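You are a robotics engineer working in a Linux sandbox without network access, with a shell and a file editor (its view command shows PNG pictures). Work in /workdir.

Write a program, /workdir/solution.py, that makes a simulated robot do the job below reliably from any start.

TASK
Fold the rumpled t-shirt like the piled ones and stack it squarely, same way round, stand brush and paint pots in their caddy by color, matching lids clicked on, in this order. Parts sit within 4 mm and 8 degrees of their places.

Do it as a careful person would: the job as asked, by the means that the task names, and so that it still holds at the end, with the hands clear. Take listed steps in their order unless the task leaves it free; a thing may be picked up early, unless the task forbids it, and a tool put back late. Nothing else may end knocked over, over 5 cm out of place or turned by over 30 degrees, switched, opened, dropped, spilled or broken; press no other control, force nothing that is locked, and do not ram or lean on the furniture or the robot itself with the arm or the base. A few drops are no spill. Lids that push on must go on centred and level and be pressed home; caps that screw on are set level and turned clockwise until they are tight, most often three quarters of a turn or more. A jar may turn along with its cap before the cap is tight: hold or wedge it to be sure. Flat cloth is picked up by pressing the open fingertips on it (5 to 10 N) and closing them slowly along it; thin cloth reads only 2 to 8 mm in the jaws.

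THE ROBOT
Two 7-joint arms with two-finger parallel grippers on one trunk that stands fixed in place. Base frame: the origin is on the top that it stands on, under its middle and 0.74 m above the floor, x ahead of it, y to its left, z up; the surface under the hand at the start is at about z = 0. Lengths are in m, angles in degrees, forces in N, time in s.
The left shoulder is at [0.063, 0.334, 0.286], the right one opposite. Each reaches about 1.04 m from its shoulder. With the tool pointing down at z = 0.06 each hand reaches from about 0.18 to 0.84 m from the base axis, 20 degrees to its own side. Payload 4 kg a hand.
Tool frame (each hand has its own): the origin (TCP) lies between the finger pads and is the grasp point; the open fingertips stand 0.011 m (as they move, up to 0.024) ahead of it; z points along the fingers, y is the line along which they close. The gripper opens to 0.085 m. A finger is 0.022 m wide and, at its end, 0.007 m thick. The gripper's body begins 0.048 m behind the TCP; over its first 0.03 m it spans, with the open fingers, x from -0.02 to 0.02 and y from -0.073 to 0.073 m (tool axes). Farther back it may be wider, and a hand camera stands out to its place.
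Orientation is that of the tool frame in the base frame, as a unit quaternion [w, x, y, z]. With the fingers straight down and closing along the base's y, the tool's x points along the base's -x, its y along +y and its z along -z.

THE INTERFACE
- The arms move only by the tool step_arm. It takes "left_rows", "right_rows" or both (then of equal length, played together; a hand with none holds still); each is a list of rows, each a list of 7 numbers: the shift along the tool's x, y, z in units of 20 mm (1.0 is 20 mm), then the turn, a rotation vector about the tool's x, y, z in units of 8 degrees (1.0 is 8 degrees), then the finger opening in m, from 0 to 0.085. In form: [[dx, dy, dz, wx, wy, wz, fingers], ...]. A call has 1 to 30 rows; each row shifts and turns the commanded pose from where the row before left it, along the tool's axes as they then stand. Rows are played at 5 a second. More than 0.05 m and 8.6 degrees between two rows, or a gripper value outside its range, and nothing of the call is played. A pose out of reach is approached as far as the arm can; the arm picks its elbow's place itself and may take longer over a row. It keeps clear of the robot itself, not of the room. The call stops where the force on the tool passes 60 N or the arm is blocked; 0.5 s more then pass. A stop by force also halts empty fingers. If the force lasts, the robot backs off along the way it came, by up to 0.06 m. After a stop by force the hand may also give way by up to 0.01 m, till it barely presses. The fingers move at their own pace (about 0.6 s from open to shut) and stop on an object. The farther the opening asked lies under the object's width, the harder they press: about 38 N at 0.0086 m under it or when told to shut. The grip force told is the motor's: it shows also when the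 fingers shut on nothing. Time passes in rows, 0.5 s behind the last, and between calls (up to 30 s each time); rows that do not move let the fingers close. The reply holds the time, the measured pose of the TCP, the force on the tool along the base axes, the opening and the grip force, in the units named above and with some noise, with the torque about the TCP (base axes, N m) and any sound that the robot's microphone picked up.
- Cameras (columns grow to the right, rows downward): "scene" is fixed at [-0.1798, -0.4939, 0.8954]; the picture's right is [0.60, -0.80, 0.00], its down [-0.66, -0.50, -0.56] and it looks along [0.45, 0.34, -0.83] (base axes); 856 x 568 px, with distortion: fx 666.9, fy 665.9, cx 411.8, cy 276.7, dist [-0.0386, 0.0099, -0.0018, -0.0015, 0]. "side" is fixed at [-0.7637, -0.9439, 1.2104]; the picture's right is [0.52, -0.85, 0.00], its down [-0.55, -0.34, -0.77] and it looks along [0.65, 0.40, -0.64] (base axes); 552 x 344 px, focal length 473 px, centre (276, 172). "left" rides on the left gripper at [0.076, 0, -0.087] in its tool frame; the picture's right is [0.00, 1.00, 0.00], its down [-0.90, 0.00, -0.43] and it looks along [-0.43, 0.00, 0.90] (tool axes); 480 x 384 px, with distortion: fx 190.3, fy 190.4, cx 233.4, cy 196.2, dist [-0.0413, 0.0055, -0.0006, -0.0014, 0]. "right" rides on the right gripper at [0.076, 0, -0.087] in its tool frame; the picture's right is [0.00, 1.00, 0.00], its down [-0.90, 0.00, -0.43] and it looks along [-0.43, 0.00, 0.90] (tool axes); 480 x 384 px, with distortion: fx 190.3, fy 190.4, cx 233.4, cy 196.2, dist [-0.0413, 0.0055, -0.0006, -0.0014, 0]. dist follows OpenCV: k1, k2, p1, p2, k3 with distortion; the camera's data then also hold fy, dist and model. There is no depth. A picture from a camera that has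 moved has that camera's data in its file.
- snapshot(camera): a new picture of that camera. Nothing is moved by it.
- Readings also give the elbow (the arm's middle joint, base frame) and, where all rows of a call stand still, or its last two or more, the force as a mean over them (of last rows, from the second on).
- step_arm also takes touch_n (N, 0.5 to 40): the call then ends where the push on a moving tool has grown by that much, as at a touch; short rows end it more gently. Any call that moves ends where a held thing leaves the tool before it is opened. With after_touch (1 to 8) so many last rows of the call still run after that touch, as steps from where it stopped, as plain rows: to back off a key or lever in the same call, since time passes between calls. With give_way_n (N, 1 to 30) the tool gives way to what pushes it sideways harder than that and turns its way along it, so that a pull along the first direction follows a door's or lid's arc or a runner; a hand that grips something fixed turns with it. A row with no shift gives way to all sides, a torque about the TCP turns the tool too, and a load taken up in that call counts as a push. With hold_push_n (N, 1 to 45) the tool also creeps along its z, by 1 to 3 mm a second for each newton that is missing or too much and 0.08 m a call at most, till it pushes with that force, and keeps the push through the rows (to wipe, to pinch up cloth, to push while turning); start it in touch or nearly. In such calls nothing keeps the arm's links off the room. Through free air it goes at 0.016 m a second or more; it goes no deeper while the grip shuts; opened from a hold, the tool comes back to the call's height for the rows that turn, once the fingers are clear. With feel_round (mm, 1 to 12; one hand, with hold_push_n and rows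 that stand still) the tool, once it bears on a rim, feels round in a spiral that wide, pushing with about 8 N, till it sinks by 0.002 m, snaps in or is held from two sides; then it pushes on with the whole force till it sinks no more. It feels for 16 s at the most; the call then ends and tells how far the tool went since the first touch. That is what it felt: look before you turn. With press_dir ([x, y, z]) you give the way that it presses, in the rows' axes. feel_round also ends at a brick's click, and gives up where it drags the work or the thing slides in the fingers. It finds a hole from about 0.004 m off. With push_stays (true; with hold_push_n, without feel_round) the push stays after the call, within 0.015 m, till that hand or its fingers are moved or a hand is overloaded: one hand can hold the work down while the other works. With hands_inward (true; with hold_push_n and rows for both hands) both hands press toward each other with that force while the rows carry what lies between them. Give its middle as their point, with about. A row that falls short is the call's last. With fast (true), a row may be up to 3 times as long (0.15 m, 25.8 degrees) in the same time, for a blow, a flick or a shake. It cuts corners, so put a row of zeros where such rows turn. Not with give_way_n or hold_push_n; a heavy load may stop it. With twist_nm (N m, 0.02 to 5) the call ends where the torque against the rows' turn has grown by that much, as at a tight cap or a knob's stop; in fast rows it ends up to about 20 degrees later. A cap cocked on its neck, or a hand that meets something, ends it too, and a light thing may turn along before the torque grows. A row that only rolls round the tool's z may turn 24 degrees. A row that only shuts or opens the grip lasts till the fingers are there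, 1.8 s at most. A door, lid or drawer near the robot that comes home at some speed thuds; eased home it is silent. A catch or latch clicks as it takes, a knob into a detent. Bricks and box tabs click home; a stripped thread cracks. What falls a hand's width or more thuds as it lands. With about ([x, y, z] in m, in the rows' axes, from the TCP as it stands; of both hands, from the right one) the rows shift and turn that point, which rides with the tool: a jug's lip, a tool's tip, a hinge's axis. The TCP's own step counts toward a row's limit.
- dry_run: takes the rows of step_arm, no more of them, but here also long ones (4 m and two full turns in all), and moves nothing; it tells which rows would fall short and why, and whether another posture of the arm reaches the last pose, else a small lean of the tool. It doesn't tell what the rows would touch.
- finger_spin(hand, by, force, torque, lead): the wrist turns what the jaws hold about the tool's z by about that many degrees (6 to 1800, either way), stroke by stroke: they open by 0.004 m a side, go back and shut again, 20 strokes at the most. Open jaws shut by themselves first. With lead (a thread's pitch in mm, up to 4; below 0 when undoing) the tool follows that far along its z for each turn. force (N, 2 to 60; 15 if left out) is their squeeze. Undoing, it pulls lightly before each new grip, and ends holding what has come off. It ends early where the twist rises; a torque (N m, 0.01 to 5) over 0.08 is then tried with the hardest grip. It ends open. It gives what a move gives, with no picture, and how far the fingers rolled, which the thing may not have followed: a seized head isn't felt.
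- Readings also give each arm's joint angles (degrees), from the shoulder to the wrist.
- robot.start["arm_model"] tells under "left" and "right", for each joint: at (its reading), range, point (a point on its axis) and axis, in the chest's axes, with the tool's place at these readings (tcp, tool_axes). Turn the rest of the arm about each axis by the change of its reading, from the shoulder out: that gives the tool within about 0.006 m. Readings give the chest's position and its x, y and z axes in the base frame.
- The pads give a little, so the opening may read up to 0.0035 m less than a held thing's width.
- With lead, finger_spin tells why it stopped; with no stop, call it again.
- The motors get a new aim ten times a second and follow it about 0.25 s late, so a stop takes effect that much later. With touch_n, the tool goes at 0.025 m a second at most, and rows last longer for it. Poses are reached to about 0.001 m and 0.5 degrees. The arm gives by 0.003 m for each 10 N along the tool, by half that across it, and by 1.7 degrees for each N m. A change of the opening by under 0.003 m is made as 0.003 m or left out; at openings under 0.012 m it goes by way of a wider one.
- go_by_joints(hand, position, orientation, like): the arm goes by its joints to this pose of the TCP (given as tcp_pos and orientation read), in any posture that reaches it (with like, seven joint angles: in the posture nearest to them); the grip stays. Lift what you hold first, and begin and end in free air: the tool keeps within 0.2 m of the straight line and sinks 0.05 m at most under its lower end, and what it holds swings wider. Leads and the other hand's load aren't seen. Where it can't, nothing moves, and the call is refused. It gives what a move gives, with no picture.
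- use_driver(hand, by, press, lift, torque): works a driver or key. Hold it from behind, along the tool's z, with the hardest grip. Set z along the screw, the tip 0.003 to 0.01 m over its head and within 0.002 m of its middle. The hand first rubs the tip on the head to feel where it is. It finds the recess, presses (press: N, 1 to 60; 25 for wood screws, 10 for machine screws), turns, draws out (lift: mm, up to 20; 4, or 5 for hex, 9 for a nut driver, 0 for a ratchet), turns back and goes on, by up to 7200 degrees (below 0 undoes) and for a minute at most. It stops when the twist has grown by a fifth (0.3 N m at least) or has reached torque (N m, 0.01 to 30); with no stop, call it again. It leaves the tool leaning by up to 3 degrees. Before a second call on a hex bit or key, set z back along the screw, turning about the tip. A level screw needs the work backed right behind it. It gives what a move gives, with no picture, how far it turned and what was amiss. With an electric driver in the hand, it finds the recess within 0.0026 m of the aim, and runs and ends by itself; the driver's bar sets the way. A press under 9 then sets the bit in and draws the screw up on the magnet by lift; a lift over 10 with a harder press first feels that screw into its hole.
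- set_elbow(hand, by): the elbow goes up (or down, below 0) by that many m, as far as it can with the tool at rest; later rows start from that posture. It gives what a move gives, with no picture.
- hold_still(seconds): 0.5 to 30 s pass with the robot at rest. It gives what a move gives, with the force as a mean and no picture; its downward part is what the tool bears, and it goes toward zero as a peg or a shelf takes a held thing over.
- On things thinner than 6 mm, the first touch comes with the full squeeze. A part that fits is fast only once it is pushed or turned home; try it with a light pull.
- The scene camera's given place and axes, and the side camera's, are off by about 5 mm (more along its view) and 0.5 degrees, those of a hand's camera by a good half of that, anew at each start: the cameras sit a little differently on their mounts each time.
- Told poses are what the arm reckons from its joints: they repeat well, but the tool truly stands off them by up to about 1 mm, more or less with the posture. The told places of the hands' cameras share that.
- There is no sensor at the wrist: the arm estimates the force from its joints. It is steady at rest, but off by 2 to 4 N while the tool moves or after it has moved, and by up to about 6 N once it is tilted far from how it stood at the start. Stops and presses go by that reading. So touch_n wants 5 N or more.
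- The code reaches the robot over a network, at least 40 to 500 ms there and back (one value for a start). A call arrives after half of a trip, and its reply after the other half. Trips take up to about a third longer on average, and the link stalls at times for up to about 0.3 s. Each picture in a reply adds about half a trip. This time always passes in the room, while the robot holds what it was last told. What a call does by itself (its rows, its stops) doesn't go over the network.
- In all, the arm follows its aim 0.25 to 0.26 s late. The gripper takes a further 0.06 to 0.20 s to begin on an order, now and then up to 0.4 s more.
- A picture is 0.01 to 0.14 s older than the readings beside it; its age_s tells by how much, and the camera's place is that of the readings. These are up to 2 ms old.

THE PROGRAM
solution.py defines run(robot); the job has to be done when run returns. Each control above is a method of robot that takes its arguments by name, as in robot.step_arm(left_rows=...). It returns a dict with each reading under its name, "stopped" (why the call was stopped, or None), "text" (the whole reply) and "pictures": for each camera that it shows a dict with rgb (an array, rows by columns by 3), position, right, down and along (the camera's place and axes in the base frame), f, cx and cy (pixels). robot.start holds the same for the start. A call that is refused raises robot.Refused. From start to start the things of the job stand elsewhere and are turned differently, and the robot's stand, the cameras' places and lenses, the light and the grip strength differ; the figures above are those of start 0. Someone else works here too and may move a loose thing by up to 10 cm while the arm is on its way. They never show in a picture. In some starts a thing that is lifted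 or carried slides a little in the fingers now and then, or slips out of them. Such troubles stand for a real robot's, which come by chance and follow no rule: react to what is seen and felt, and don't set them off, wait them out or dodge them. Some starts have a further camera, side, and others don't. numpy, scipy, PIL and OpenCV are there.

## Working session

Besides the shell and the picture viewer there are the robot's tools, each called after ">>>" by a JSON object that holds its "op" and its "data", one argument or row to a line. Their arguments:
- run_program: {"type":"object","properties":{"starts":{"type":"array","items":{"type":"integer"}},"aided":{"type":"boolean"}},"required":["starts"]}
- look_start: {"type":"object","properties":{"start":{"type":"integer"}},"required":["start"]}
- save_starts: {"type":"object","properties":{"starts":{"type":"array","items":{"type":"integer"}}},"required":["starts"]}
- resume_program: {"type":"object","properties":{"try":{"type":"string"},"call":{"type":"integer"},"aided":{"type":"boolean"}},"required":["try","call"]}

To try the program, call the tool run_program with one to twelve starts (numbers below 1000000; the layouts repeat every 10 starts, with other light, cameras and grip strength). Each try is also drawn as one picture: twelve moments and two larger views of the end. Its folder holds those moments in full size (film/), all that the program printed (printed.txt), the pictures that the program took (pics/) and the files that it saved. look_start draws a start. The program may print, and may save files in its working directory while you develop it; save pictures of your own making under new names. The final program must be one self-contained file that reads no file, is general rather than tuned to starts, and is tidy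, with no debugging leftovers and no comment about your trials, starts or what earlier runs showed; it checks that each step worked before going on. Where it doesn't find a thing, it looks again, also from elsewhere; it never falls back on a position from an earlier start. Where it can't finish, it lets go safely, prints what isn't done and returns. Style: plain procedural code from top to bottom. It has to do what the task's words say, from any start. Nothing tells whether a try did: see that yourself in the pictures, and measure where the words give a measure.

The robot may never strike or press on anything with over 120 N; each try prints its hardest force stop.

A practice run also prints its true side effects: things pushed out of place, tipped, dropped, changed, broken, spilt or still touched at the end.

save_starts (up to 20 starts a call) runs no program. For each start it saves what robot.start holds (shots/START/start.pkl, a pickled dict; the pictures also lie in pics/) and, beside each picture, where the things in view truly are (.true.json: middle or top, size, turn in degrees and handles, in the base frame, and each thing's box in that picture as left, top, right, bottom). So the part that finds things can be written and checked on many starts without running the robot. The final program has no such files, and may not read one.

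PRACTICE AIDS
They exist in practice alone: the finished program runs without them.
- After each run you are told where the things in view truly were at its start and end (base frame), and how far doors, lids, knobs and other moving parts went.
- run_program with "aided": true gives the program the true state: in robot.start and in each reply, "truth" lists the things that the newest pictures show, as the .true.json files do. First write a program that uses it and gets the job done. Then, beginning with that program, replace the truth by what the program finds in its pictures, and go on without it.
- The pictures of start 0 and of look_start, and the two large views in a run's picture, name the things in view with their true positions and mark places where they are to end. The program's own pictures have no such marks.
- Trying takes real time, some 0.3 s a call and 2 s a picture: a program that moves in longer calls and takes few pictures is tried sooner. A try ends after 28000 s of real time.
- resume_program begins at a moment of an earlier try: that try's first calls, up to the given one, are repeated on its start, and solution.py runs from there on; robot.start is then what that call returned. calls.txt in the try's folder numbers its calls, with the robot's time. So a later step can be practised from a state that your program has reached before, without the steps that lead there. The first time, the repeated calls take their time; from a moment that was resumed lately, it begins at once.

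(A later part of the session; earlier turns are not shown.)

>>> {"op": "run_program", "data": {
  "starts": [140,141,142,143,144,145,146,147,148,149,150,151]
}}

```text
start 140: the program ran to its end; ended at 104 s after 75 calls; force stops 0; side effects: none; picture: runs/050_start140/film.png
truly, at the start (base frame, m): purple t-shirt middle [0.14, -0.099, 0.032], its own corners (two of the hem, then the upper outer ends) [[0.094, -0.18, 0.004], [0.162, -0.13, 0.001], [0.242, -0.096, 0.003], [0.052, -0.063, 0.009]], the middle of its top edge [0.165, -0.012, 0.01], 22% lying open; orange paint pot middle [0.364, -0.435, 0.028], turned -45.0 degrees; black paint pot middle [0.415, -0.486, 0.028], turned -45.0 degrees; green paint pot middle [0.313, -0.384, 0.028], turned -45.0 degrees; stencil brush middle [0.272, -0.527, 0.042], turned -45.0 degrees; orange pot lid middle [0.37, -0.537, 0.012], turned -45.0 degrees; black pot lid middle [0.262, -0.429, 0.012], turned -45.0 degrees; green pot lid middle [0.316, -0.483, 0.012], turned -45.0 degrees; paint caddy middle [0.428, -0.371, 0.018], turned -45.0 degrees; paint board middle [0.357, -0.442, 0.003], turned -45.0 degrees
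truly, at the end (base frame, m): purple t-shirt middle [0.14, -0.099, 0.032], its own corners (two of the hem, then the upper outer ends) [[0.094, -0.18, 0.004], [0.162, -0.13, 0.001], [0.242, -0.096, 0.003], [0.052, -0.063, 0.009]], the middle of its top edge [0.165, -0.012, 0.01], 22% lying open; orange paint pot middle [0.378, -0.313, 0.034], turned -45.0 degrees; black paint pot middle [0.386, -0.442, 0.026], turned -45.0 degrees; green paint pot middle [0.313, -0.384, 0.028], turned -45.0 degrees; stencil brush middle [0.492, -0.427, 0.046], turned -37.0 degrees; orange pot lid middle [0.37, -0.537, 0.012], turned -45.0 degrees; black pot lid middle [0.262, -0.429, 0.012], turned -45.0 degrees; green pot lid middle [0.316, -0.483, 0.012], turned -45.0 degrees; paint board middle [0.357, -0.442, 0.003], turned -45.0 degrees; paint caddy middle [0.428, -0.371, 0.018], turned -45.0 degrees
Stopped: a pot is not to be seen. Not done: stand the brush and the pots in the caddy; click the lids on.

start 141: the program ran to its end; ended at 111 s after 75 calls; force stops 0; side effects: none; picture: runs/050_start141/film.png
truly, at the start (base frame, m): purple t-shirt middle [0.104, -0.134, 0.032], its own corners (two of the hem, then the upper outer ends) [[0.059, -0.216, 0.004], [0.127, -0.165, 0.001], [0.207, -0.132, 0.003], [0.017, -0.099, 0.009]], the middle of its top edge [0.129, -0.047, 0.01], 22% lying open; orange paint pot middle [0.329, -0.47, 0.028], turned -45.0 degrees; black paint pot middle [0.38, -0.521, 0.028], turned -45.0 degrees; green paint pot middle [0.278, -0.419, 0.028], turned -45.0 degrees; stencil brush middle [0.237, -0.562, 0.042], turned -45.0 degrees; orange pot lid middle [0.334, -0.572, 0.012], turned -45.0 degrees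; black pot lid middle [0.227, -0.465, 0.012], turned -45.0 degrees; green pot lid middle [0.281, -0.518, 0.012], turned -45.0 degrees; paint caddy middle [0.392, -0.407, 0.018], turned -45.0 degrees; paint board middle [0.322, -0.477, 0.003], turned -45.0 degrees
truly, at the end (base frame, m): purple t-shirt middle [0.104, -0.134, 0.032], its own corners (two of the hem, then the upper outer ends) [[0.059, -0.216, 0.004], [0.127, -0.165, 0.001], [0.207, -0.132, 0.003], [0.017, -0.099, 0.009]], the middle of its top edge [0.129, -0.047, 0.01], 22% lying open; orange paint pot middle [0.343, -0.348, 0.034], turned -45.0 degrees; black paint pot middle [0.38, -0.429, 0.052], turned -47.0 degrees; green paint pot middle [0.278, -0.419, 0.028], turned -45.0 degrees; stencil brush middle [0.457, -0.463, 0.046], turned -33.0 degrees; orange pot lid middle [0.334, -0.572, 0.012], turned -45.0 degrees; black pot lid middle [0.227, -0.465, 0.012], turned -45.0 degrees; green pot lid middle [0.281, -0.518, 0.012], turned -45.0 degrees; paint board middle [0.322, -0.477, 0.003], turned -45.0 degrees; paint caddy middle [0.393, -0.407, 0.018], turned -45.0 degrees
Stopped: a pot is not to be seen. Not done: stand the brush and the pots in the caddy; click the lids on.

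start 142: the program ran to its end; ended at 112 s after 75 calls; force stops 0; side effects: none; picture: runs/050_start142/film.png
truly, at the start (base frame, m): purple t-shirt middle [0.069, -0.169, 0.032], its own corners (two of the hem, then the upper outer ends) [[0.023, -0.251, 0.004], [0.091, -0.201, 0.001], [0.172, -0.167, 0.003], [-0.018, -0.134, 0.009]], the middle of its top edge [0.094, -0.082, 0.01], 22% lying open; orange paint pot middle [0.293, -0.506, 0.028], turned -45.0 degrees; black paint pot middle [0.344, -0.556, 0.028], turned -45.0 degrees; green paint pot middle [0.243, -0.455, 0.028], turned -45.0 degrees; stencil brush middle [0.202, -0.598, 0.042], turned -45.0 degrees; orange pot lid middle [0.299, -0.607, 0.012], turned -45.0 degrees; black pot lid middle [0.192, -0.5, 0.012], turned -45.0 degrees; green pot lid middle [0.245, -0.554, 0.012], turned -45.0 degrees; orange napkin middle [0.666, -0.219, 0.014], its own corners [[0.731, -0.228, 0.001], [0.711, -0.136, 0.004], [0.562, -0.237, 0.001], [0.702, -0.329, 0.001]], 34% lying open; paint board middle [0.286, -0.513, 0.003], turned -45.0 degrees
truly, at the end (base frame, m): purple t-shirt middle [0.069, -0.169, 0.032], its own corners (two of the hem, then the upper outer ends) [[0.023, -0.251, 0.004], [0.091, -0.201, 0.001], [0.172, -0.167, 0.003], [-0.018, -0.134, 0.009]], the middle of its top edge [0.094, -0.082, 0.01], 22% lying open; orange paint pot middle [0.308, -0.384, 0.034], turned -45.0 degrees; black paint pot middle [0.343, -0.445, 0.052], turned -46.0 degrees; green paint pot middle [0.243, -0.455, 0.028], turned -45.0 degrees; stencil brush middle [0.421, -0.498, 0.046], turned -24.0 degrees; orange pot lid middle [0.299, -0.607, 0.012], turned -45.0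 degrees; black pot lid middle [0.192, -0.5, 0.012], turned -45.0 degrees; green pot lid middle [0.245, -0.554, 0.012], turned -45.0 degrees; paint board middle [0.286, -0.513, 0.003], turned -45.0 degrees; paint caddy middle [0.357, -0.442, 0.018], turned -45.0 degrees; folded purple t-shirt middle [-0.094, 0.21, 0.03], turned -65.0 degrees
Stopped: a pot is not to be seen. Not done: stand the brush and the pots in the caddy; click the lids on.

start 143: the program ran to its end; ended at 122 s after 71 calls; force stops 0; side effects: none; picture: runs/050_start143/film.png
truly, at the start (base frame, m): purple t-shirt middle [0.14, -0.169, 0.032], its own corners (two of the hem, then the upper outer ends) [[0.094, -0.251, 0.004], [0.162, -0.201, 0.001], [0.242, -0.167, 0.003], [0.052, -0.134, 0.009]], the middle of its top edge [0.165, -0.082, 0.01], 22% lying open; orange paint pot middle [0.364, -0.506, 0.028], turned -45.0 degrees; black paint pot middle [0.415, -0.556, 0.028], turned -45.0 degrees; green paint pot middle [0.313, -0.455, 0.028], turned -45.0 degrees; stencil brush middle [0.272, -0.598, 0.042], turned -45.0 degrees; orange pot lid middle [0.37, -0.607, 0.012], turned -45.0 degrees; black pot lid middle [0.262, -0.5, 0.012], turned -45.0 degrees; green pot lid middle [0.316, -0.554, 0.012], turned -45.0 degrees; paint caddy middle [0.428, -0.442, 0.018], turned -45.0 degrees; paint board middle [0.357, -0.513, 0.003], turned -45.0 degrees
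truly, at the end (base frame, m): purple t-shirt middle [0.14, -0.169, 0.032], its own corners (two of the hem, then the upper outer ends) [[0.094, -0.251, 0.004], [0.162, -0.201, 0.001], [0.242, -0.167, 0.003], [0.052, -0.134, 0.009]], the middle of its top edge [0.165, -0.082, 0.01], 22% lying open; orange paint pot middle [0.378, -0.384, 0.034], turned -46.0 degrees; black paint pot middle [0.418, -0.416, 0.041], turned -24.0 degrees; green paint pot middle [0.313, -0.455, 0.028], turned -45.0 degrees; stencil brush middle [0.493, -0.497, 0.046], turned -37.0 degrees; orange pot lid middle [0.37, -0.607, 0.012], turned -45.0 degrees; black pot lid middle [0.262, -0.5, 0.012], turned -45.0 degrees; green pot lid middle [0.316, -0.554, 0.012], turned -45.0 degrees; paint board middle [0.357, -0.513, 0.003], turned -45.0 degrees; paint caddy middle [0.428, -0.442, 0.018], turned -45.0 degrees
Stopped: the caddy is not to be seen. Not done: stand the brush and the pots in the caddy; click the lids on.

start 144: the program ran to its end; ended at 132 s after 98 calls; force stops 0; side effects: none; picture: runs/050_start144/film.png
truly, at the start (base frame, m): purple t-shirt middle [0.14, -0.169, 0.032], its own corners (two of the hem, then the upper outer ends) [[0.094, -0.251, 0.004], [0.162, -0.201, 0.001], [0.242, -0.167, 0.003], [0.052, -0.134, 0.009]], the middle of its top edge [0.165, -0.082, 0.01], 22% lying open; orange paint pot middle [0.364, -0.506, 0.028], turned -45.0 degrees; black paint pot middle [0.415, -0.556, 0.028], turned -45.0 degrees; green paint pot middle [0.313, -0.455, 0.028], turned -45.0 degrees; stencil brush middle [0.272, -0.598, 0.042], turned -45.0 degrees; orange pot lid middle [0.37, -0.607, 0.012], turned -45.0 degrees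; black pot lid middle [0.262, -0.5, 0.012], turned -45.0 degrees; green pot lid middle [0.316, -0.554, 0.012], turned -45.0 degrees; paint caddy middle [0.428, -0.442, 0.018], turned -45.0 degrees; paint board middle [0.357, -0.513, 0.003], turned -45.0 degrees
truly, at the end (base frame, m): purple t-shirt middle [0.14, -0.169, 0.032], its own corners (two of the hem, then the upper outer ends) [[0.094, -0.251, 0.004], [0.162, -0.201, 0.001], [0.242, -0.167, 0.003], [0.052, -0.134, 0.009]], the middle of its top edge [0.165, -0.082, 0.01], 22% lying open; orange paint pot middle [0.364, -0.506, 0.028], turned -45.0 degrees; black paint pot middle [0.415, -0.556, 0.028], turned -45.0 degrees; green paint pot middle [0.313, -0.455, 0.028], turned -45.0 degrees; stencil brush middle [0.309, -0.623, 0.015], turned -1.0 degrees; orange pot lid middle [0.37, -0.607, 0.012], turned -45.0 degrees; black pot lid middle [0.262, -0.5, 0.012], turned -45.0 degrees; green pot lid middle [0.316, -0.554, 0.012], turned -45.0 degrees; paint caddy middle [0.428, -0.442, 0.018], turned -45.0 degrees; paint board middle [0.357, -0.513, 0.003], turned -45.0 degrees; orange napkin middle [0.737, -0.219, 0.014], its own corners [[0.801, -0.228, 0.001], [0.782, -0.136, 0.004], [0.633, -0.237, 0.001], [0.773, -0.329, 0.001]], 34% lying open; folded purple t-shirt middle [-0.064, 0.188, 0.03], turned -52.0 degrees; folded purple t-shirt middle [-0.063, 0.194, 0.01], turned -54.0 degrees
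Stopped: a brush does not go into its hole. Not done: stand the brush and the pots in the caddy; click the lids on.

start 145: the program ran to its end; ended at 187 s after 138 calls; force stops 0; side effects: none; picture: runs/050_start145/film.png
truly, at the start (base frame, m): purple t-shirt middle [0.14, -0.099, 0.032], its own corners (two of the hem, then the upper outer ends) [[0.094, -0.18, 0.004], [0.162, -0.13, 0.001], [0.242, -0.096, 0.003], [0.052, -0.063, 0.009]], the middle of its top edge [0.165, -0.012, 0.01], 22% lying open; orange paint pot middle [0.364, -0.435, 0.028], turned -45.0 degrees; black paint pot middle [0.415, -0.486, 0.028], turned -45.0 degrees; green paint pot middle [0.313, -0.384, 0.028], turned -45.0 degrees; stencil brush middle [0.272, -0.527, 0.042], turned -45.0 degrees; orange pot lid middle [0.37, -0.537, 0.012], turned -45.0 degrees; black pot lid middle [0.262, -0.429, 0.012], turned -45.0 degrees; green pot lid middle [0.316, -0.483, 0.012], turned -45.0 degrees; paint board middle [0.357, -0.442, 0.003], turned -45.0 degrees; paint caddy middle [0.428, -0.371, 0.018], turned -45.0 degrees
truly, at the end (base frame, m): purple t-shirt middle [0.14, -0.099, 0.032], its own corners (two of the hem, then the upper outer ends) [[0.094, -0.18, 0.004], [0.162, -0.13, 0.001], [0.242, -0.096, 0.003], [0.052, -0.063, 0.009]], the middle of its top edge [0.165, -0.012, 0.01], 22% lying open; orange paint pot middle [0.38, -0.314, 0.034], turned -43.0 degrees; black paint pot middle [0.419, -0.353, 0.034], turned -41.0 degrees; green paint pot middle [0.459, -0.394, 0.034], turned -42.0 degrees; stencil brush middle [0.493, -0.428, 0.046], turned 82.0 degrees; orange pot lid middle [0.38, -0.314, 0.055], turned -40.0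 degrees; black pot lid middle [0.419, -0.353, 0.055], turned -40.0 degrees; green pot lid middle [0.459, -0.394, 0.055], turned -40.0 degrees; paint caddy middle [0.429, -0.372, 0.018], turned -45.0 degrees; paint board middle [0.357, -0.442, 0.003], turned -45.0 degrees; folded purple t-shirt middle [-0.093, 0.192, 0.03], turned -69.0 degrees; orange napkin middle [0.737, -0.148, 0.014], its own corners [[0.801, -0.157, 0.001], [0.782, -0.065, 0.004], [0.633, -0.167, 0.001], [0.773, -0.258, 0.001]], 34% lying open

start 146: the program ran to its end; ended at 230 s after 140 calls; force stops 0; side effects: none; picture: runs/050_start146/film.png
truly, at the start (base frame, m): purple t-shirt middle [0.175, -0.134, 0.032], its own corners (two of the hem, then the upper outer ends) [[0.129, -0.216, 0.004], [0.197, -0.165, 0.001], [0.278, -0.132, 0.003], [0.088, -0.099, 0.009]], the middle of its top edge [0.2, -0.047, 0.01], 22% lying open; orange paint pot middle [0.4, -0.47, 0.028], turned -45.0 degrees; black paint pot middle [0.45, -0.521, 0.028], turned -45.0 degrees; green paint pot middle [0.349, -0.419, 0.028], turned -45.0 degrees; stencil brush middle [0.308, -0.562, 0.042], turned -45.0 degrees; orange pot lid middle [0.405, -0.572, 0.012], turned -45.0 degrees; black pot lid middle [0.298, -0.465, 0.012], turned -45.0 degrees; green pot lid middle [0.351, -0.518, 0.012], turned -45.0 degrees; paint board middle [0.392, -0.477, 0.003], turned -45.0 degrees; paint caddy middle [0.463, -0.407, 0.018], turned -45.0 degrees
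truly, at the end (base frame, m): purple t-shirt middle [0.175, -0.134, 0.032], its own corners (two of the hem, then the upper outer ends) [[0.129, -0.216, 0.004], [0.197, -0.165, 0.001], [0.278, -0.132, 0.003], [0.088, -0.099, 0.009]], the middle of its top edge [0.2, -0.047, 0.01], 22% lying open; orange paint pot middle [0.416, -0.349, 0.034], turned -45.0 degrees; black paint pot middle [0.455, -0.389, 0.034], turned -45.0 degrees; green paint pot middle [0.495, -0.427, 0.034], turned -45.0 degrees; stencil brush middle [0.529, -0.463, 0.046], turned -3.0 degrees; orange pot lid middle [0.416, -0.349, 0.055], turned -45.0 degrees; black pot lid middle [0.455, -0.389, 0.055], turned -45.0 degrees; green pot lid middle [0.495, -0.427, 0.055], turned -45.0 degrees; paint caddy middle [0.465, -0.407, 0.018], turned -45.0 degrees; paint board middle [0.393, -0.477, 0.003], turned -45.0 degrees

start 147: the program ran to its end; ended at 169 s after 110 calls; force stops 0; side effects: none; picture: runs/050_start147/film.png
truly, at the start (base frame, m): purple t-shirt middle [0.069, -0.169, 0.032], its own corners (two of the hem, then the upper outer ends) [[0.023, -0.251, 0.004], [0.091, -0.201, 0.001], [0.172, -0.167, 0.003], [-0.018, -0.134, 0.009]], the middle of its top edge [0.094, -0.082, 0.01], 22% lying open; orange paint pot middle [0.293, -0.506, 0.028], turned -45.0 degrees; black paint pot middle [0.344, -0.556, 0.028], turned -45.0 degrees; green paint pot middle [0.243, -0.455, 0.028], turned -45.0 degrees; stencil brush middle [0.202, -0.598, 0.042], turned -45.0 degrees; orange pot lid middle [0.299, -0.607, 0.012], turned -45.0 degrees; black pot lid middle [0.192, -0.5, 0.012], turned -45.0 degrees; green pot lid middle [0.245, -0.554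, 0.012], turned -45.0 degrees; orange napkin middle [0.666, -0.219, 0.014], its own corners [[0.731, -0.228, 0.001], [0.711, -0.136, 0.004], [0.562, -0.237, 0.001], [0.702, -0.329, 0.001]], 34% lying open; paint board middle [0.286, -0.513, 0.003], turned -45.0 degrees
truly, at the end (base frame, m): purple t-shirt middle [0.069, -0.169, 0.032], its own corners (two of the hem, then the upper outer ends) [[0.023, -0.251, 0.004], [0.091, -0.201, 0.001], [0.172, -0.167, 0.003], [-0.018, -0.134, 0.009]], the middle of its top edge [0.094, -0.082, 0.01], 22% lying open; orange paint pot middle [0.293, -0.506, 0.028], turned -45.0 degrees; black paint pot middle [0.344, -0.556, 0.028], turned -45.0 degrees; green paint pot middle [0.243, -0.455, 0.028], turned -45.0 degrees; stencil brush middle [0.439, -0.115, 0.009], turned 76.0 degrees; orange pot lid middle [0.299, -0.607, 0.012], turned -45.0 degrees; black pot lid middle [0.192, -0.5, 0.012], turned -45.0 degrees; green pot lid middle [0.245, -0.554, 0.012], turned -45.0 degrees; paint caddy middle [0.357, -0.442, 0.018], turned -45.0 degrees; paint board middle [0.286, -0.513, 0.003], turned -45.0 degrees; orange napkin middle [0.666, -0.219, 0.014], its own corners [[0.731, -0.228, 0.001], [0.711, -0.136, 0.004], [0.562, -0.237, 0.001], [0.702, -0.329, 0.001]], 34% lying open
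Stopped: a brush does not go into its hole. Not done: stand the brush and the pots in the caddy; click the lids on.

start 148: the program ran to its end; ended at 207 s after 136 calls; force stops 0; side effects: none; picture: runs/050_start148/film.png
truly, at the start (base frame, m): purple t-shirt middle [0.14, -0.099, 0.032], its own corners (two of the hem, then the upper outer ends) [[0.094, -0.18, 0.004], [0.162, -0.13, 0.001], [0.242, -0.096, 0.003], [0.052, -0.063, 0.009]], the middle of its top edge [0.165, -0.012, 0.01], 22% lying open; orange paint pot middle [0.364, -0.435, 0.028], turned -45.0 degrees; black paint pot middle [0.415, -0.486, 0.028], turned -45.0 degrees; green paint pot middle [0.313, -0.384, 0.028], turned -45.0 degrees; stencil brush middle [0.272, -0.527, 0.042], turned -45.0 degrees; orange pot lid middle [0.37, -0.537, 0.012], turned -45.0 degrees; black pot lid middle [0.262, -0.429, 0.012], turned -45.0 degrees; green pot lid middle [0.316, -0.483, 0.012], turned -45.0 degrees; orange napkin middle [0.737, -0.148, 0.014], its own corners [[0.801, -0.157, 0.001], [0.782, -0.065, 0.004], [0.633, -0.167, 0.001], [0.773, -0.258, 0.001]], 34% lying open; paint board middle [0.357, -0.442, 0.003], turned -45.0 degrees; paint caddy middle [0.428, -0.371, 0.018], turned -45.0 degrees
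truly, at the end (base frame, m): purple t-shirt middle [0.14, -0.099, 0.032], its own corners (two of the hem, then the upper outer ends) [[0.094, -0.18, 0.004], [0.162, -0.13, 0.001], [0.242, -0.096, 0.003], [0.052, -0.063, 0.009]], the middle of its top edge [0.165, -0.012, 0.01], 22% lying open; orange paint pot middle [0.381, -0.314, 0.034], turned -45.0 degrees; black paint pot middle [0.421, -0.353, 0.034], turned -45.0 degrees; green paint pot middle [0.46, -0.393, 0.034], turned -43.0 degrees; stencil brush middle [0.494, -0.428, 0.046], turned -33.0 degrees; orange pot lid middle [0.381, -0.314, 0.055], turned -40.0 degrees; black pot lid middle [0.421, -0.353, 0.055], turned -39.0 degrees; green pot lid middle [0.46, -0.393, 0.055], turned -40.0 degrees; paint caddy middle [0.429, -0.371, 0.018], turned -45.0 degrees; paint board middle [0.358, -0.442, 0.003], turned -45.0 degrees; orange napkin middle [0.737, -0.148, 0.014], its own corners [[0.801, -0.157, 0.001], [0.782, -0.065, 0.004], [0.633, -0.167, 0.001], [0.773, -0.258, 0.001]], 34% lying open

start 149: the program ran to its end; ended at 202 s after 162 calls; force stops 0; side effects: none; picture: runs/050_start149/film.png
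truly, at the start (base frame, m): purple t-shirt middle [0.069, -0.169, 0.032], its own corners (two of the hem, then the upper outer ends) [[0.023, -0.251, 0.004], [0.091, -0.201, 0.001], [0.172, -0.167, 0.003], [-0.018, -0.134, 0.009]], the middle of its top edge [0.094, -0.082, 0.01], 22% lying open; orange paint pot middle [0.293, -0.506, 0.028], turned -45.0 degrees; black paint pot middle [0.344, -0.556, 0.028], turned -45.0 degrees; green paint pot middle [0.243, -0.455, 0.028], turned -45.0 degrees; stencil brush middle [0.202, -0.598, 0.042], turned -45.0 degrees; orange pot lid middle [0.299, -0.607, 0.012], turned -45.0 degrees; black pot lid middle [0.192, -0.5, 0.012], turned -45.0 degrees; green pot lid middle [0.245, -0.554, 0.012], turned -45.0 degrees; paint board middle [0.286, -0.513, 0.003], turned -45.0 degrees; orange napkin middle [0.666, -0.219, 0.014], its own corners [[0.731, -0.228, 0.001], [0.711, -0.136, 0.004], [0.562, -0.237, 0.001], [0.702, -0.329, 0.001]], 34% lying open
truly, at the end (base frame, m): purple t-shirt middle [0.069, -0.169, 0.032], its own corners (two of the hem, then the upper outer ends) [[0.023, -0.251, 0.004], [0.091, -0.201, 0.001], [0.172, -0.167, 0.003], [-0.018, -0.134, 0.009]], the middle of its top edge [0.094, -0.082, 0.01], 22% lying open; orange paint pot middle [0.309, -0.384, 0.034], turned -44.0 degrees; black paint pot middle [0.348, -0.423, 0.034], turned -45.0 degrees; green paint pot middle [0.387, -0.462, 0.034], turned -45.0 degrees; stencil brush middle [0.423, -0.498, 0.046], turned -25.0 degrees; orange pot lid middle [0.309, -0.384, 0.055], turned -29.0 degrees; black pot lid middle [0.288, -0.452, 0.012], turned -47.0 degrees; green pot lid middle [0.245, -0.554, 0.012], turned -45.0 degrees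; paint caddy middle [0.357, -0.442, 0.018], turned -45.0 degrees; paint board middle [0.286, -0.513, 0.003], turned -45.0 degrees
Stopped: a lid does not click on. Not done: click the lids on.

start 150: the program ran to its end; ended at 226 s after 140 calls; force stops 0; side effects: none; picture: runs/050_start150/film.png
truly, at the start (base frame, m): purple t-shirt middle [0.14, -0.099, 0.032], its own corners (two of the hem, then the upper outer ends) [[0.094, -0.18, 0.004], [0.162, -0.13, 0.001], [0.242, -0.096, 0.003], [0.052, -0.063, 0.009]], the middle of its top edge [0.165, -0.012, 0.01], 22% lying open; orange paint pot middle [0.364, -0.435, 0.028], turned -45.0 degrees; black paint pot middle [0.415, -0.486, 0.028], turned -45.0 degrees; green paint pot middle [0.313, -0.384, 0.028], turned -45.0 degrees; stencil brush middle [0.272, -0.527, 0.042], turned -45.0 degrees; orange pot lid middle [0.37, -0.537, 0.012], turned -45.0 degrees; black pot lid middle [0.262, -0.429, 0.012], turned -45.0 degrees; green pot lid middle [0.316, -0.483, 0.012], turned -45.0 degrees; paint caddy middle [0.428, -0.371, 0.018], turned -45.0 degrees; paint board middle [0.357, -0.442, 0.003], turned -45.0 degrees
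truly, at the end (base frame, m): purple t-shirt middle [0.14, -0.099, 0.032], its own corners (two of the hem, then the upper outer ends) [[0.094, -0.18, 0.004], [0.162, -0.13, 0.001], [0.242, -0.096, 0.003], [0.052, -0.063, 0.009]], the middle of its top edge [0.165, -0.012, 0.01], 22% lying open; orange paint pot middle [0.382, -0.314, 0.034], turned -44.0 degrees; black paint pot middle [0.421, -0.353, 0.034], turned -42.0 degrees; green paint pot middle [0.46, -0.394, 0.034], turned -43.0 degrees; stencil brush middle [0.494, -0.428, 0.046], turned -37.0 degrees; orange pot lid middle [0.382, -0.314, 0.055], turned -41.0 degrees; black pot lid middle [0.426, -0.354, 0.062], turned -42.0 degrees; green pot lid middle [0.46, -0.394, 0.055], turned -41.0 degrees; paint caddy middle [0.43, -0.372, 0.018], turned -45.0 degrees; paint board middle [0.358, -0.442, 0.003], turned -45.0 degrees; orange napkin middle [0.737, -0.148, 0.014], its own corners [[0.801, -0.157, 0.001], [0.782, -0.065, 0.004], [0.633, -0.167, 0.001], [0.773, -0.258, 0.001]], 34% lying open

start 151: the program ran to its end; ended at 237 s after 178 calls; force stops 0; side effects: none; picture: runs/050_start151/film.png
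truly, at the start (base frame, m): purple t-shirt middle [0.104, -0.134, 0.032], its own corners (two of the hem, then the upper outer ends) [[0.059, -0.216, 0.004], [0.127, -0.165, 0.001], [0.207, -0.132, 0.003], [0.017, -0.099, 0.009]], the middle of its top edge [0.129, -0.047, 0.01], 22% lying open; orange paint pot middle [0.329, -0.47, 0.028], turned -45.0 degrees; black paint pot middle [0.38, -0.521, 0.028], turned -45.0 degrees; green paint pot middle [0.278, -0.419, 0.028], turned -45.0 degrees; stencil brush middle [0.237, -0.562, 0.042], turned -45.0 degrees; orange pot lid middle [0.334, -0.572, 0.012], turned -45.0 degrees; black pot lid middle [0.227, -0.465, 0.012], turned -45.0 degrees; green pot lid middle [0.281, -0.518, 0.012], turned -45.0 degrees; paint caddy middle [0.392, -0.407, 0.018], turned -45.0 degrees; paint board middle [0.322, -0.477, 0.003], turned -45.0 degrees
truly, at the end (base frame, m): purple t-shirt middle [0.104, -0.134, 0.032], its own corners (two of the hem, then the upper outer ends) [[0.059, -0.216, 0.004], [0.127, -0.165, 0.001], [0.207, -0.132, 0.003], [0.017, -0.099, 0.009]], the middle of its top edge [0.129, -0.047, 0.01], 22% lying open; orange paint pot middle [0.346, -0.349, 0.034], turned -15.0 degrees; black paint pot middle [0.386, -0.389, 0.034], turned -43.0 degrees; green paint pot middle [0.425, -0.429, 0.034], turned -45.0 degrees; stencil brush middle [0.459, -0.463, 0.046], turned -52.0 degrees; orange pot lid middle [0.346, -0.349, 0.055], turned -45.0 degrees; black pot lid middle [0.391, -0.388, 0.062], turned 0.0 degrees; green pot lid middle [0.425, -0.429, 0.055], turned -46.0 degrees; paint caddy middle [0.395, -0.407, 0.018], turned -45.0 degrees; paint board middle [0.322, -0.477, 0.003], turned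 -45.0 degrees
```

```bash
cd /workdir; ls; wc -l src/*.py main.py; cat build.sh; cat solution.py | tail -30; cat paint.py | head -80
```

```text
__pycache__
build.sh
carry.py
dev.py
devinit.py
dry1.py
dry2.py
dry3.py
evmax.py
exp1.py
exp2.py
full.py
last.py
lay_view.sh
lib.py
main.py
main_047.py
mont.py
paint.py
pics
review.py
rows.py
runs
seq.py
seq2.py
shirt.py
shots
show.py
solution.py
spy.py
src
src_old1
src_old2
src_old3
src_old4
src_old5
stackview.py
stages.py
start0
t1.py
t10.py
t11.py
t12.py
t13.py
t14.py
t15.py
t16.py
t17.py
t18.py
t19.py
t2.py
t20.py
t21.py
t3.py
t4.py
t5.py
t6.py
t7.py
t8.py
t9.py
v
viz.py
   245 src/a_core.py
   145 src/b1_shirt_see.py
   424 src/b2_shirt_do.py
   176 src/c_paint_see.py
   283 src/d_paint_do.py
    28 src/z_run.py
  1301 main.py
  2602 total
#!/bin/sh
cd /workdir && cat src/*.py > main.py
import sys; sys.path.insert(0,'/workdir')
from devinit import *
trace(M,'is_seated','after_slide','find_thing','take','target_for','calibrate_camera','put_back','press_lid')
def dropper(thing,f):
    real=M.carry; done=[]
    def carry(kind,number,held,target):
        if (kind,number)!=thing or done: return real(kind,number,held,target)
        done.append(1); mv=M.move
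        def move(hand,up,over,**k):
            M.move=mv; now=pose_of(hand); mid=over.copy()
            for i in (0,1,3,4,5): mid[i]=now[i]+f*(over[i]-now[i])
            nxt=mid.copy(); nxt[:2]+=toward(heading(over[:2]-now[:2]))*0.012; nxt[6]=2*RADIUS[kind]+0.012
            mv(hand,up,mid,nxt,**k); log('DROPPED',thing,f,mid[:2],'goal',over[:2]); mv(hand,way(opening=0.06)); job['opening'][hand]=0.06
            return False
        M.move=move
        return real(kind,number,held,target)
    M.carry=carry
def run(robot):
    robot=Spy(robot); M.fold_shirt=lambda: move('left',way((0.25,0.3),z=0.3,yaw=135))
    VARY(startno()); M.run(robot)
def VARY(n):
    dropper(*[(('pot',1),0.5),(('pot',1),0.65),(('pot',1),0.78),(('pot',1),0.88),(('brush',3),0.15),(('brush',3),0.5),(('brush',3),0.75),(('brush',3),0.92),(('lid',1),0.3),(('lid',1),0.62),(('lid',1),0.78),(('lid',1),0.88)][n-140])
import sys; sys.path.insert(0,'/workdir')
from devinit import *
trace(M,'is_seated','after_slide','find_thing','take','target_for','calibrate_camera','put_back','press_lid')
def dropper(thing,f):
    real=M.carry; done=[]
    def carry(kind,number,held,target):
        if (kind,number)!=thing or done: return real(kind,number,held,target)
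        done.append(1); mv=M.move
        def move(hand,up,over,**k):
            M.move=mv; now=pose_of(hand); mid=over.copy()
            for i in (0,1,3,4,5): mid[i]=now[i]+f*(over[i]-now[i])
            nxt=mid.copy(); nxt[:2]+=toward(heading(over[:2]-now[:2]))*0.012; nxt[6]=2*RADIUS[kind]+0.012
            mv(hand,up,mid,nxt,**k); log('DROPPED',thing,f,mid[:2],'goal',over[:2]); mv(hand,way(opening=0.06)); job['opening'][hand]=0.06
            return False
        M.move=move
        return real(kind,number,held,target)
    M.carry=carry
def run(robot):
    robot=Spy(robot); M.fold_shirt=lambda: move('left',way((0.25,0.3),z=0.3,yaw=135))
    VARY(startno()); M.run(robot)
```

```bash
cd /workdir; cat src/d_paint_do.py
```

```text
# ---------------------------------------------------------------- brush, pots and lids

PAINT_HAND = "right"
CLOSE_VIEW, CADDY_VIEW, WIDE_VIEW = 0.135, 0.17, 0.25
GRIP_DEPTH = {"brush": 0.022, "pot": 0.017, "lid": 0.0105}


def paint_yaw(point):
    """A yaw that keeps the camera on the arm's side and the fingers beside the caddy's row."""
    if job["caddy"] is None:
        return bearing(PAINT_HAND, point) + 250
    out = bearing(PAINT_HAND, job["caddy"][0])
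    along = wrap(job["caddy"][1], out + 275, 180)
    return min(np.clip(out + 310, along - 20, along + 20), bearing(PAINT_HAND, point) + 338)


def paint_view(target, z, yaw=None, slant=0.15):
    yaw = paint_yaw(target) if yaw is None else yaw
    rise = [way(z=CLOSE_VIEW)] if pose_of(PAINT_HAND)[2] < CLOSE_VIEW - 0.01 else []
    move(PAINT_HAND, *rise, view_pose(PAINT_HAND, target, z, yaw, slant))
    return look(PAINT_HAND)


def search_places(first):
    """Where to look: at first, then round it on the sides that face the robot."""
    steps = ((0, 0), (-0.02, 0.12), (-0.04, -0.12), (-0.12, 0.0), (-0.05, 0.24), (-0.12, -0.2))
    return [first[:2] + turned(step, bearing(PAINT_HAND, first)) for step in steps]


def middle_label(caddy):
    return caddy[0] + turned(HOLES[1] + LABEL_ASIDE, caddy[1])


def find_caddy():
    """Look for the caddy till it shows from close above. Returns what is in its three pot holes."""
    last = job["caddy"]
    first = SHOULDER[PAINT_HAND][:2] + 0.33 * toward(-15) if last is None else last[0]
    tries = [] if last is None else [(middle_label(last), CADDY_VIEW)]
    for around, z in tries + [(place, WIDE_VIEW) for place in search_places(first)]:
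        for _ in range(3):
            caddy, contents = caddy_in(paint_view(around, z), around, last)
            if caddy is None:
                break
            if z < WIDE_VIEW and length(middle_label(caddy) - around) < 0.025:
                job["caddy"] = caddy
                return contents
            around, z = middle_label(caddy), CADDY_VIEW
    raise RuntimeError("the caddy is not to be seen")


def calibrate_camera():
    """Find how the hand's camera sits on its mount, from views of the caddy's holes at three yaws."""
    for _ in range(3):
        find_caddy()
        middle, angle = job["caddy"]
        pictures = [paint_view(middle, 0.16, paint_yaw(middle) - turn) for turn in (200, 100, 0)]
        marks = [(view, number, project(picture, hole)) for view, picture in enumerate(pictures)
                 for number, hole in holes_in(picture, job["caddy"]).items()]

        def misses(guess):
            holes = holes_of((guess[6:8], np.degrees(guess[8])))
            cameras = [corrected(picture, guess) for picture in pictures]
            pixels = [project(cameras[view], holes[number]) - pixel for view, number, pixel in marks]
            return np.r_[np.ravel(pixels) / 0.3, guess[:3] / 0.003, guess[3:6] / 0.005]

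        fit = least_squares(misses, np.r_[np.zeros(6), middle, np.radians(angle)], x_scale=0.001, loss="soft_l1")
        if len({view for view, _, _ in marks}) > 1 and np.sqrt(np.mean(fit.fun ** 2)) < 2:
            job["mount"][PAINT_HAND] = job["mount"][PAINT_HAND] + fit.x[:6]
            job["caddy"] = fit.x[6:8], np.degrees(fit.x[8])
            job["labels"] = label_colours(corrected(pictures[1], fit.x), job["caddy"])
            if len(marks) >= 8 and np.isfinite(job["labels"]).all():
                return
    raise RuntimeError("the caddy's holes and labels cannot be made out")


def hole_for(colour):
    """The number of the hole whose label has the nearest hue. Glare only adds grey, and shade only scales."""
    hues = [label - label.mean() for label in job["labels"]]
    return int(np.argmin([distance_to_line(colour - colour.mean(), 0.55 * hue, 1.2 * hue) for hue in hues]))


def note_loose_things(picture, around):
    """Remember where the things that are not yet in the caddy show. Returns them as (kind, hole number)."""
    found = [(("brush", BRUSH_HOLE), top) for top in [brush_in(picture, around, BOARD_TOP)] if top is not None]
    taken = list(project(picture, at_height(holes_of(job["caddy"]), SEAT["pot"] + HEIGHT["pot"])))
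    for kind in ("pot", "lid"):
        for top, colour in discs_in(picture, around, kind, BOARD_TOP):
            if length(np.array(taken) - project(picture, top)).min() > 12:
                found.append(((kind, hole_for(colour)), top))
                taken.append(project(picture, top))
    found = {thing: top for thing, top in reversed(found) if thing not in job["seated"]
             and (abs(turned(top[:2] - job["caddy"][0], -job["caddy"][1])) > CADDY_HALF).any()}
    job["last seen"].update(found)
    return found


def find_thing(kind, number):
    """Look for a loose thing till it shows from close above. Returns the middle of its top."""
    tries = [(job["last seen"][kind, number], CLOSE_VIEW)] if (kind, number) in job["last seen"] else []
    beside_caddy = job["caddy"][0] + turned((0, -0.11), job["caddy"][1])
    for around, z in tries + [(place, WIDE_VIEW) for place in search_places(beside_caddy)]:
        for _ in range(4):
            top = note_loose_things(paint_view(around, z), around).get((kind, number))
            if top is None:
                break
            if z < WIDE_VIEW and length(top[:2] - around[:2]) < (0.004 if kind == "brush" else 0.015):
                return top
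            around, z = top, CLOSE_VIEW
    raise RuntimeError(f"a {kind} is not to be seen")


def grip_yaw(top, kind):
    """The yaw that leaves the fingers most room among the neighbours."""
    neighbours = [(other[:2], RADIUS[each]) for (each, _), other in job["last seen"].items()
                  if (each != "lid" or kind == "lid") and length(other[:2] - top[:2]) > 0.025]
    neighbours += [(hole[:2], 0.034) for hole in holes_of(job["caddy"])]
    usual = paint_yaw(top)

    def merit(yaw):
        side = toward(yaw + 90) * (RADIUS[kind] + 0.02)
        room = min(distance_to_line(other, top[:2] - side, top[:2] + side) - radius for other, radius in neighbours)
        return min(room, 0.012) - 1e-5 * abs(yaw - usual)

    return max([usual, *(bearing(PAINT_HAND, top) + np.arange(170, 341, 5))], key=merit)


def holding(kind):
    return abs(opening_of(PAINT_HAND) + 0.001 - 2 * RADIUS[kind]) < 0.004


def let_go(kind):
    move(PAINT_HAND, way(opening=2 * RADIUS[kind] + 0.011))
    move(PAINT_HAND, way(z=max(pose_of(PAINT_HAND)[2] + 0.02, CLOSE_VIEW)))


def take(kind, number):
    """Grip a loose thing by its top. Returns where its top is in the tool's axes, or None."""
    top = find_thing(kind, number)
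    yaw = grip_yaw(top, kind)
    lean = reach_lean(PAINT_HAND, top, yaw)
    axes = tool_axes(way(yaw=yaw, lean=lean))
    place = top - axes[:, 2] * tip_ahead(2 * RADIUS[kind]) + [0, 0, 0.011 * abs(axes[2, 0]) - GRIP_DEPTH[kind]]
    move(PAINT_HAND, way(place[:2], yaw=yaw, lean=lean, opening=2 * RADIUS[kind] + 0.016),
         way(z=place[2] + GRIP_DEPTH[kind] + 0.008))
    if not move(PAINT_HAND, way(place), stride=0.005, touch_n=9):
        move(PAINT_HAND, way(z=CLOSE_VIEW))
        return None
    move(PAINT_HAND, way(place, opening=0))
    if not holding(kind):
        let_go(kind)
        return None
    now = pose_of(PAINT_HAND)
    return (top - now[:3]) @ tool_axes(now) * [1, 0, 1]


def carry(kind, number, held, target):
    """Bring the held thing, level and just over what stands on its way, to a little above target."""
    now = pose_of(PAINT_HAND)
    yaw = paint_yaw(target)
    lean = turned(now[4:6], yaw - now[3])
    to_foot = tool_axes(way(yaw=yaw, lean=lean)) @ held - [0, 0, HEIGHT[kind]]
    place = target - to_foot
    tops = [top[2] for thing, top in job["last seen"].items() if thing != (kind, number)
            and distance_to_line(top[:2], now[:2], place[:2]) < RADIUS[thing[0]] + RADIUS[kind] + 0.013]
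    over = max(CADDY_TOP, target[2], *tops) + GRIP_DEPTH[kind] + 0.003 - to_foot[2]
    return (move(PAINT_HAND, way(z=max(over, now[2] + 0.02)), way(place[:2], yaw=yaw, lean=lean), stride=0.025)
            and move(PAINT_HAND, way(place + [0, 0, GRIP_DEPTH[kind]]), stride=0.02) and holding(kind))


def foot_height(kind, held):
    now = pose_of(PAINT_HAND)
    return now[2] + (tool_axes(now) @ held)[2] - HEIGHT[kind]


def after_slide(kind, held):
    """Where the held thing's top is in the tool's axes by now."""
    now = pose_of(PAINT_HAND)
    axes = tool_axes(now)
    return held - axes[2] * slide_in(look(PAINT_HAND), kind, now[:3] + axes @ held)


def lower(by):
    move(PAINT_HAND, way(z=pose_of(PAINT_HAND)[2] - by), stride=0.004, touch_n=7)


def put_back(kind, number, held):
    """Stand the held thing where it was taken from, to take it anew."""
    if holding(kind) and carry(kind, number, held, at_height(job["last seen"][kind, number], BOARD_TOP + 0.005)):
        lower(GRIP_DEPTH[kind] + 0.018)
    let_go(kind)


def target_for(kind, number):
    """The middle of the hole that a thing goes in, or of the rim that a lid goes on; None if it is covered."""
    hole = holes_of(job["caddy"])[number]
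    picture = paint_view(hole, CLOSE_VIEW, slant=0.25 if number == BRUSH_HOLE else 0.15)
    if kind != "lid":
        return holes_in(picture, job["caddy"]).get(number)
    rims = [top for top, _ in discs_in(picture, hole, "pot", SEAT["pot"]) if length(top[:2] - hole[:2]) < 0.008]
    return rims[0] if rims else None


def is_seated(kind, number):
    """Whether the thing is seen at its place in the caddy."""
    contents = find_caddy()
    if kind != "brush":
        return contents[number][0] == kind and hole_for(contents[number][2]) == number
    hole = holes_of(job["caddy"])[number]
    top = brush_in(paint_view(hole, CLOSE_VIEW + 0.02, slant=0.25), hole, SEAT[kind])
    return top is not None and length(top[:2] - hole[:2]) < 0.008


def note_seated(kind, number):
    job["seated"].append((kind, number))
    job["last seen"][kind, number] = at_height(holes_of(job["caddy"])[number], SEAT[kind] + HEIGHT[kind])


def stand_in_caddy(kind, number):
    for _ in range(6):
        target = target_for(kind, number)
        held = None if target is None else take(kind, number)
        if held is not None:
            if carry(kind, number, held, target):
                lower(GRIP_DEPTH[kind] + 0.028)
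                held = after_slide(kind, held)
            if foot_height(kind, held) > CADDY_TOP - 0.008:
                put_back(kind, number, held)
            else:
                let_go(kind)
        if is_seated(kind, number):
            return note_seated(kind, number)
    raise RuntimeError(f"a {kind} does not go into its hole")


def snapped():
    return any("snap" in sound or "click" in sound for sound in job["sounds"])


def press_lid(number):
    """Press a lid that lies on its pot home with the shut fingertips. Tells whether it is down."""
    hole = holes_of(job["caddy"])[number]
    home = SEAT["lid"] + HEIGHT["lid"] + tip_ahead(0)
    move(PAINT_HAND, way(hole[:2], yaw=paint_yaw(hole), lean=(0, 0), opening=0), way(z=home + 0.018))
    lower(0.022)
    push(PAINT_HAND, 36, 2.5)
    down = snapped() or abs(pose_of(PAINT_HAND)[2] - home) < 0.002
    move(PAINT_HAND, way(z=CLOSE_VIEW), way(opening=OPEN))
    return down


def click_lid_on(number):
    for _ in range(6):
        target = target_for("lid", number)
        held = None if target is None else take("lid", number)
        job["sounds"].clear()
        if held is not None:
            if carry("lid", number, held, target):
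                lower(GRIP_DEPTH["lid"] + 0.012)
                if holding("lid") and foot_height("lid", held) > SEAT["lid"] - 0.001:
                    push(PAINT_HAND, 28, 2)
                if holding("lid") and not snapped() and foot_height("lid", held) > SEAT["lid"] + 0.002:
                    push(PAINT_HAND, 30, 1, feel_round=3)
            if not snapped() and abs(foot_height("lid", held) - SEAT["lid"]) > 0.004:
                put_back("lid", number, held)
            else:
                let_go("lid")
        if is_seated("lid", number) and (snapped() or press_lid(number)):
            return note_seated("lid", number)
    raise RuntimeError("a lid does not click on")


def fill_caddy():
    calibrate_camera()
    stand_in_caddy("brush", BRUSH_HOLE)
    for number in range(3):
        stand_in_caddy("pot", number)


def close_pots():
    for number in range(3):
        click_lid_on(number)
```

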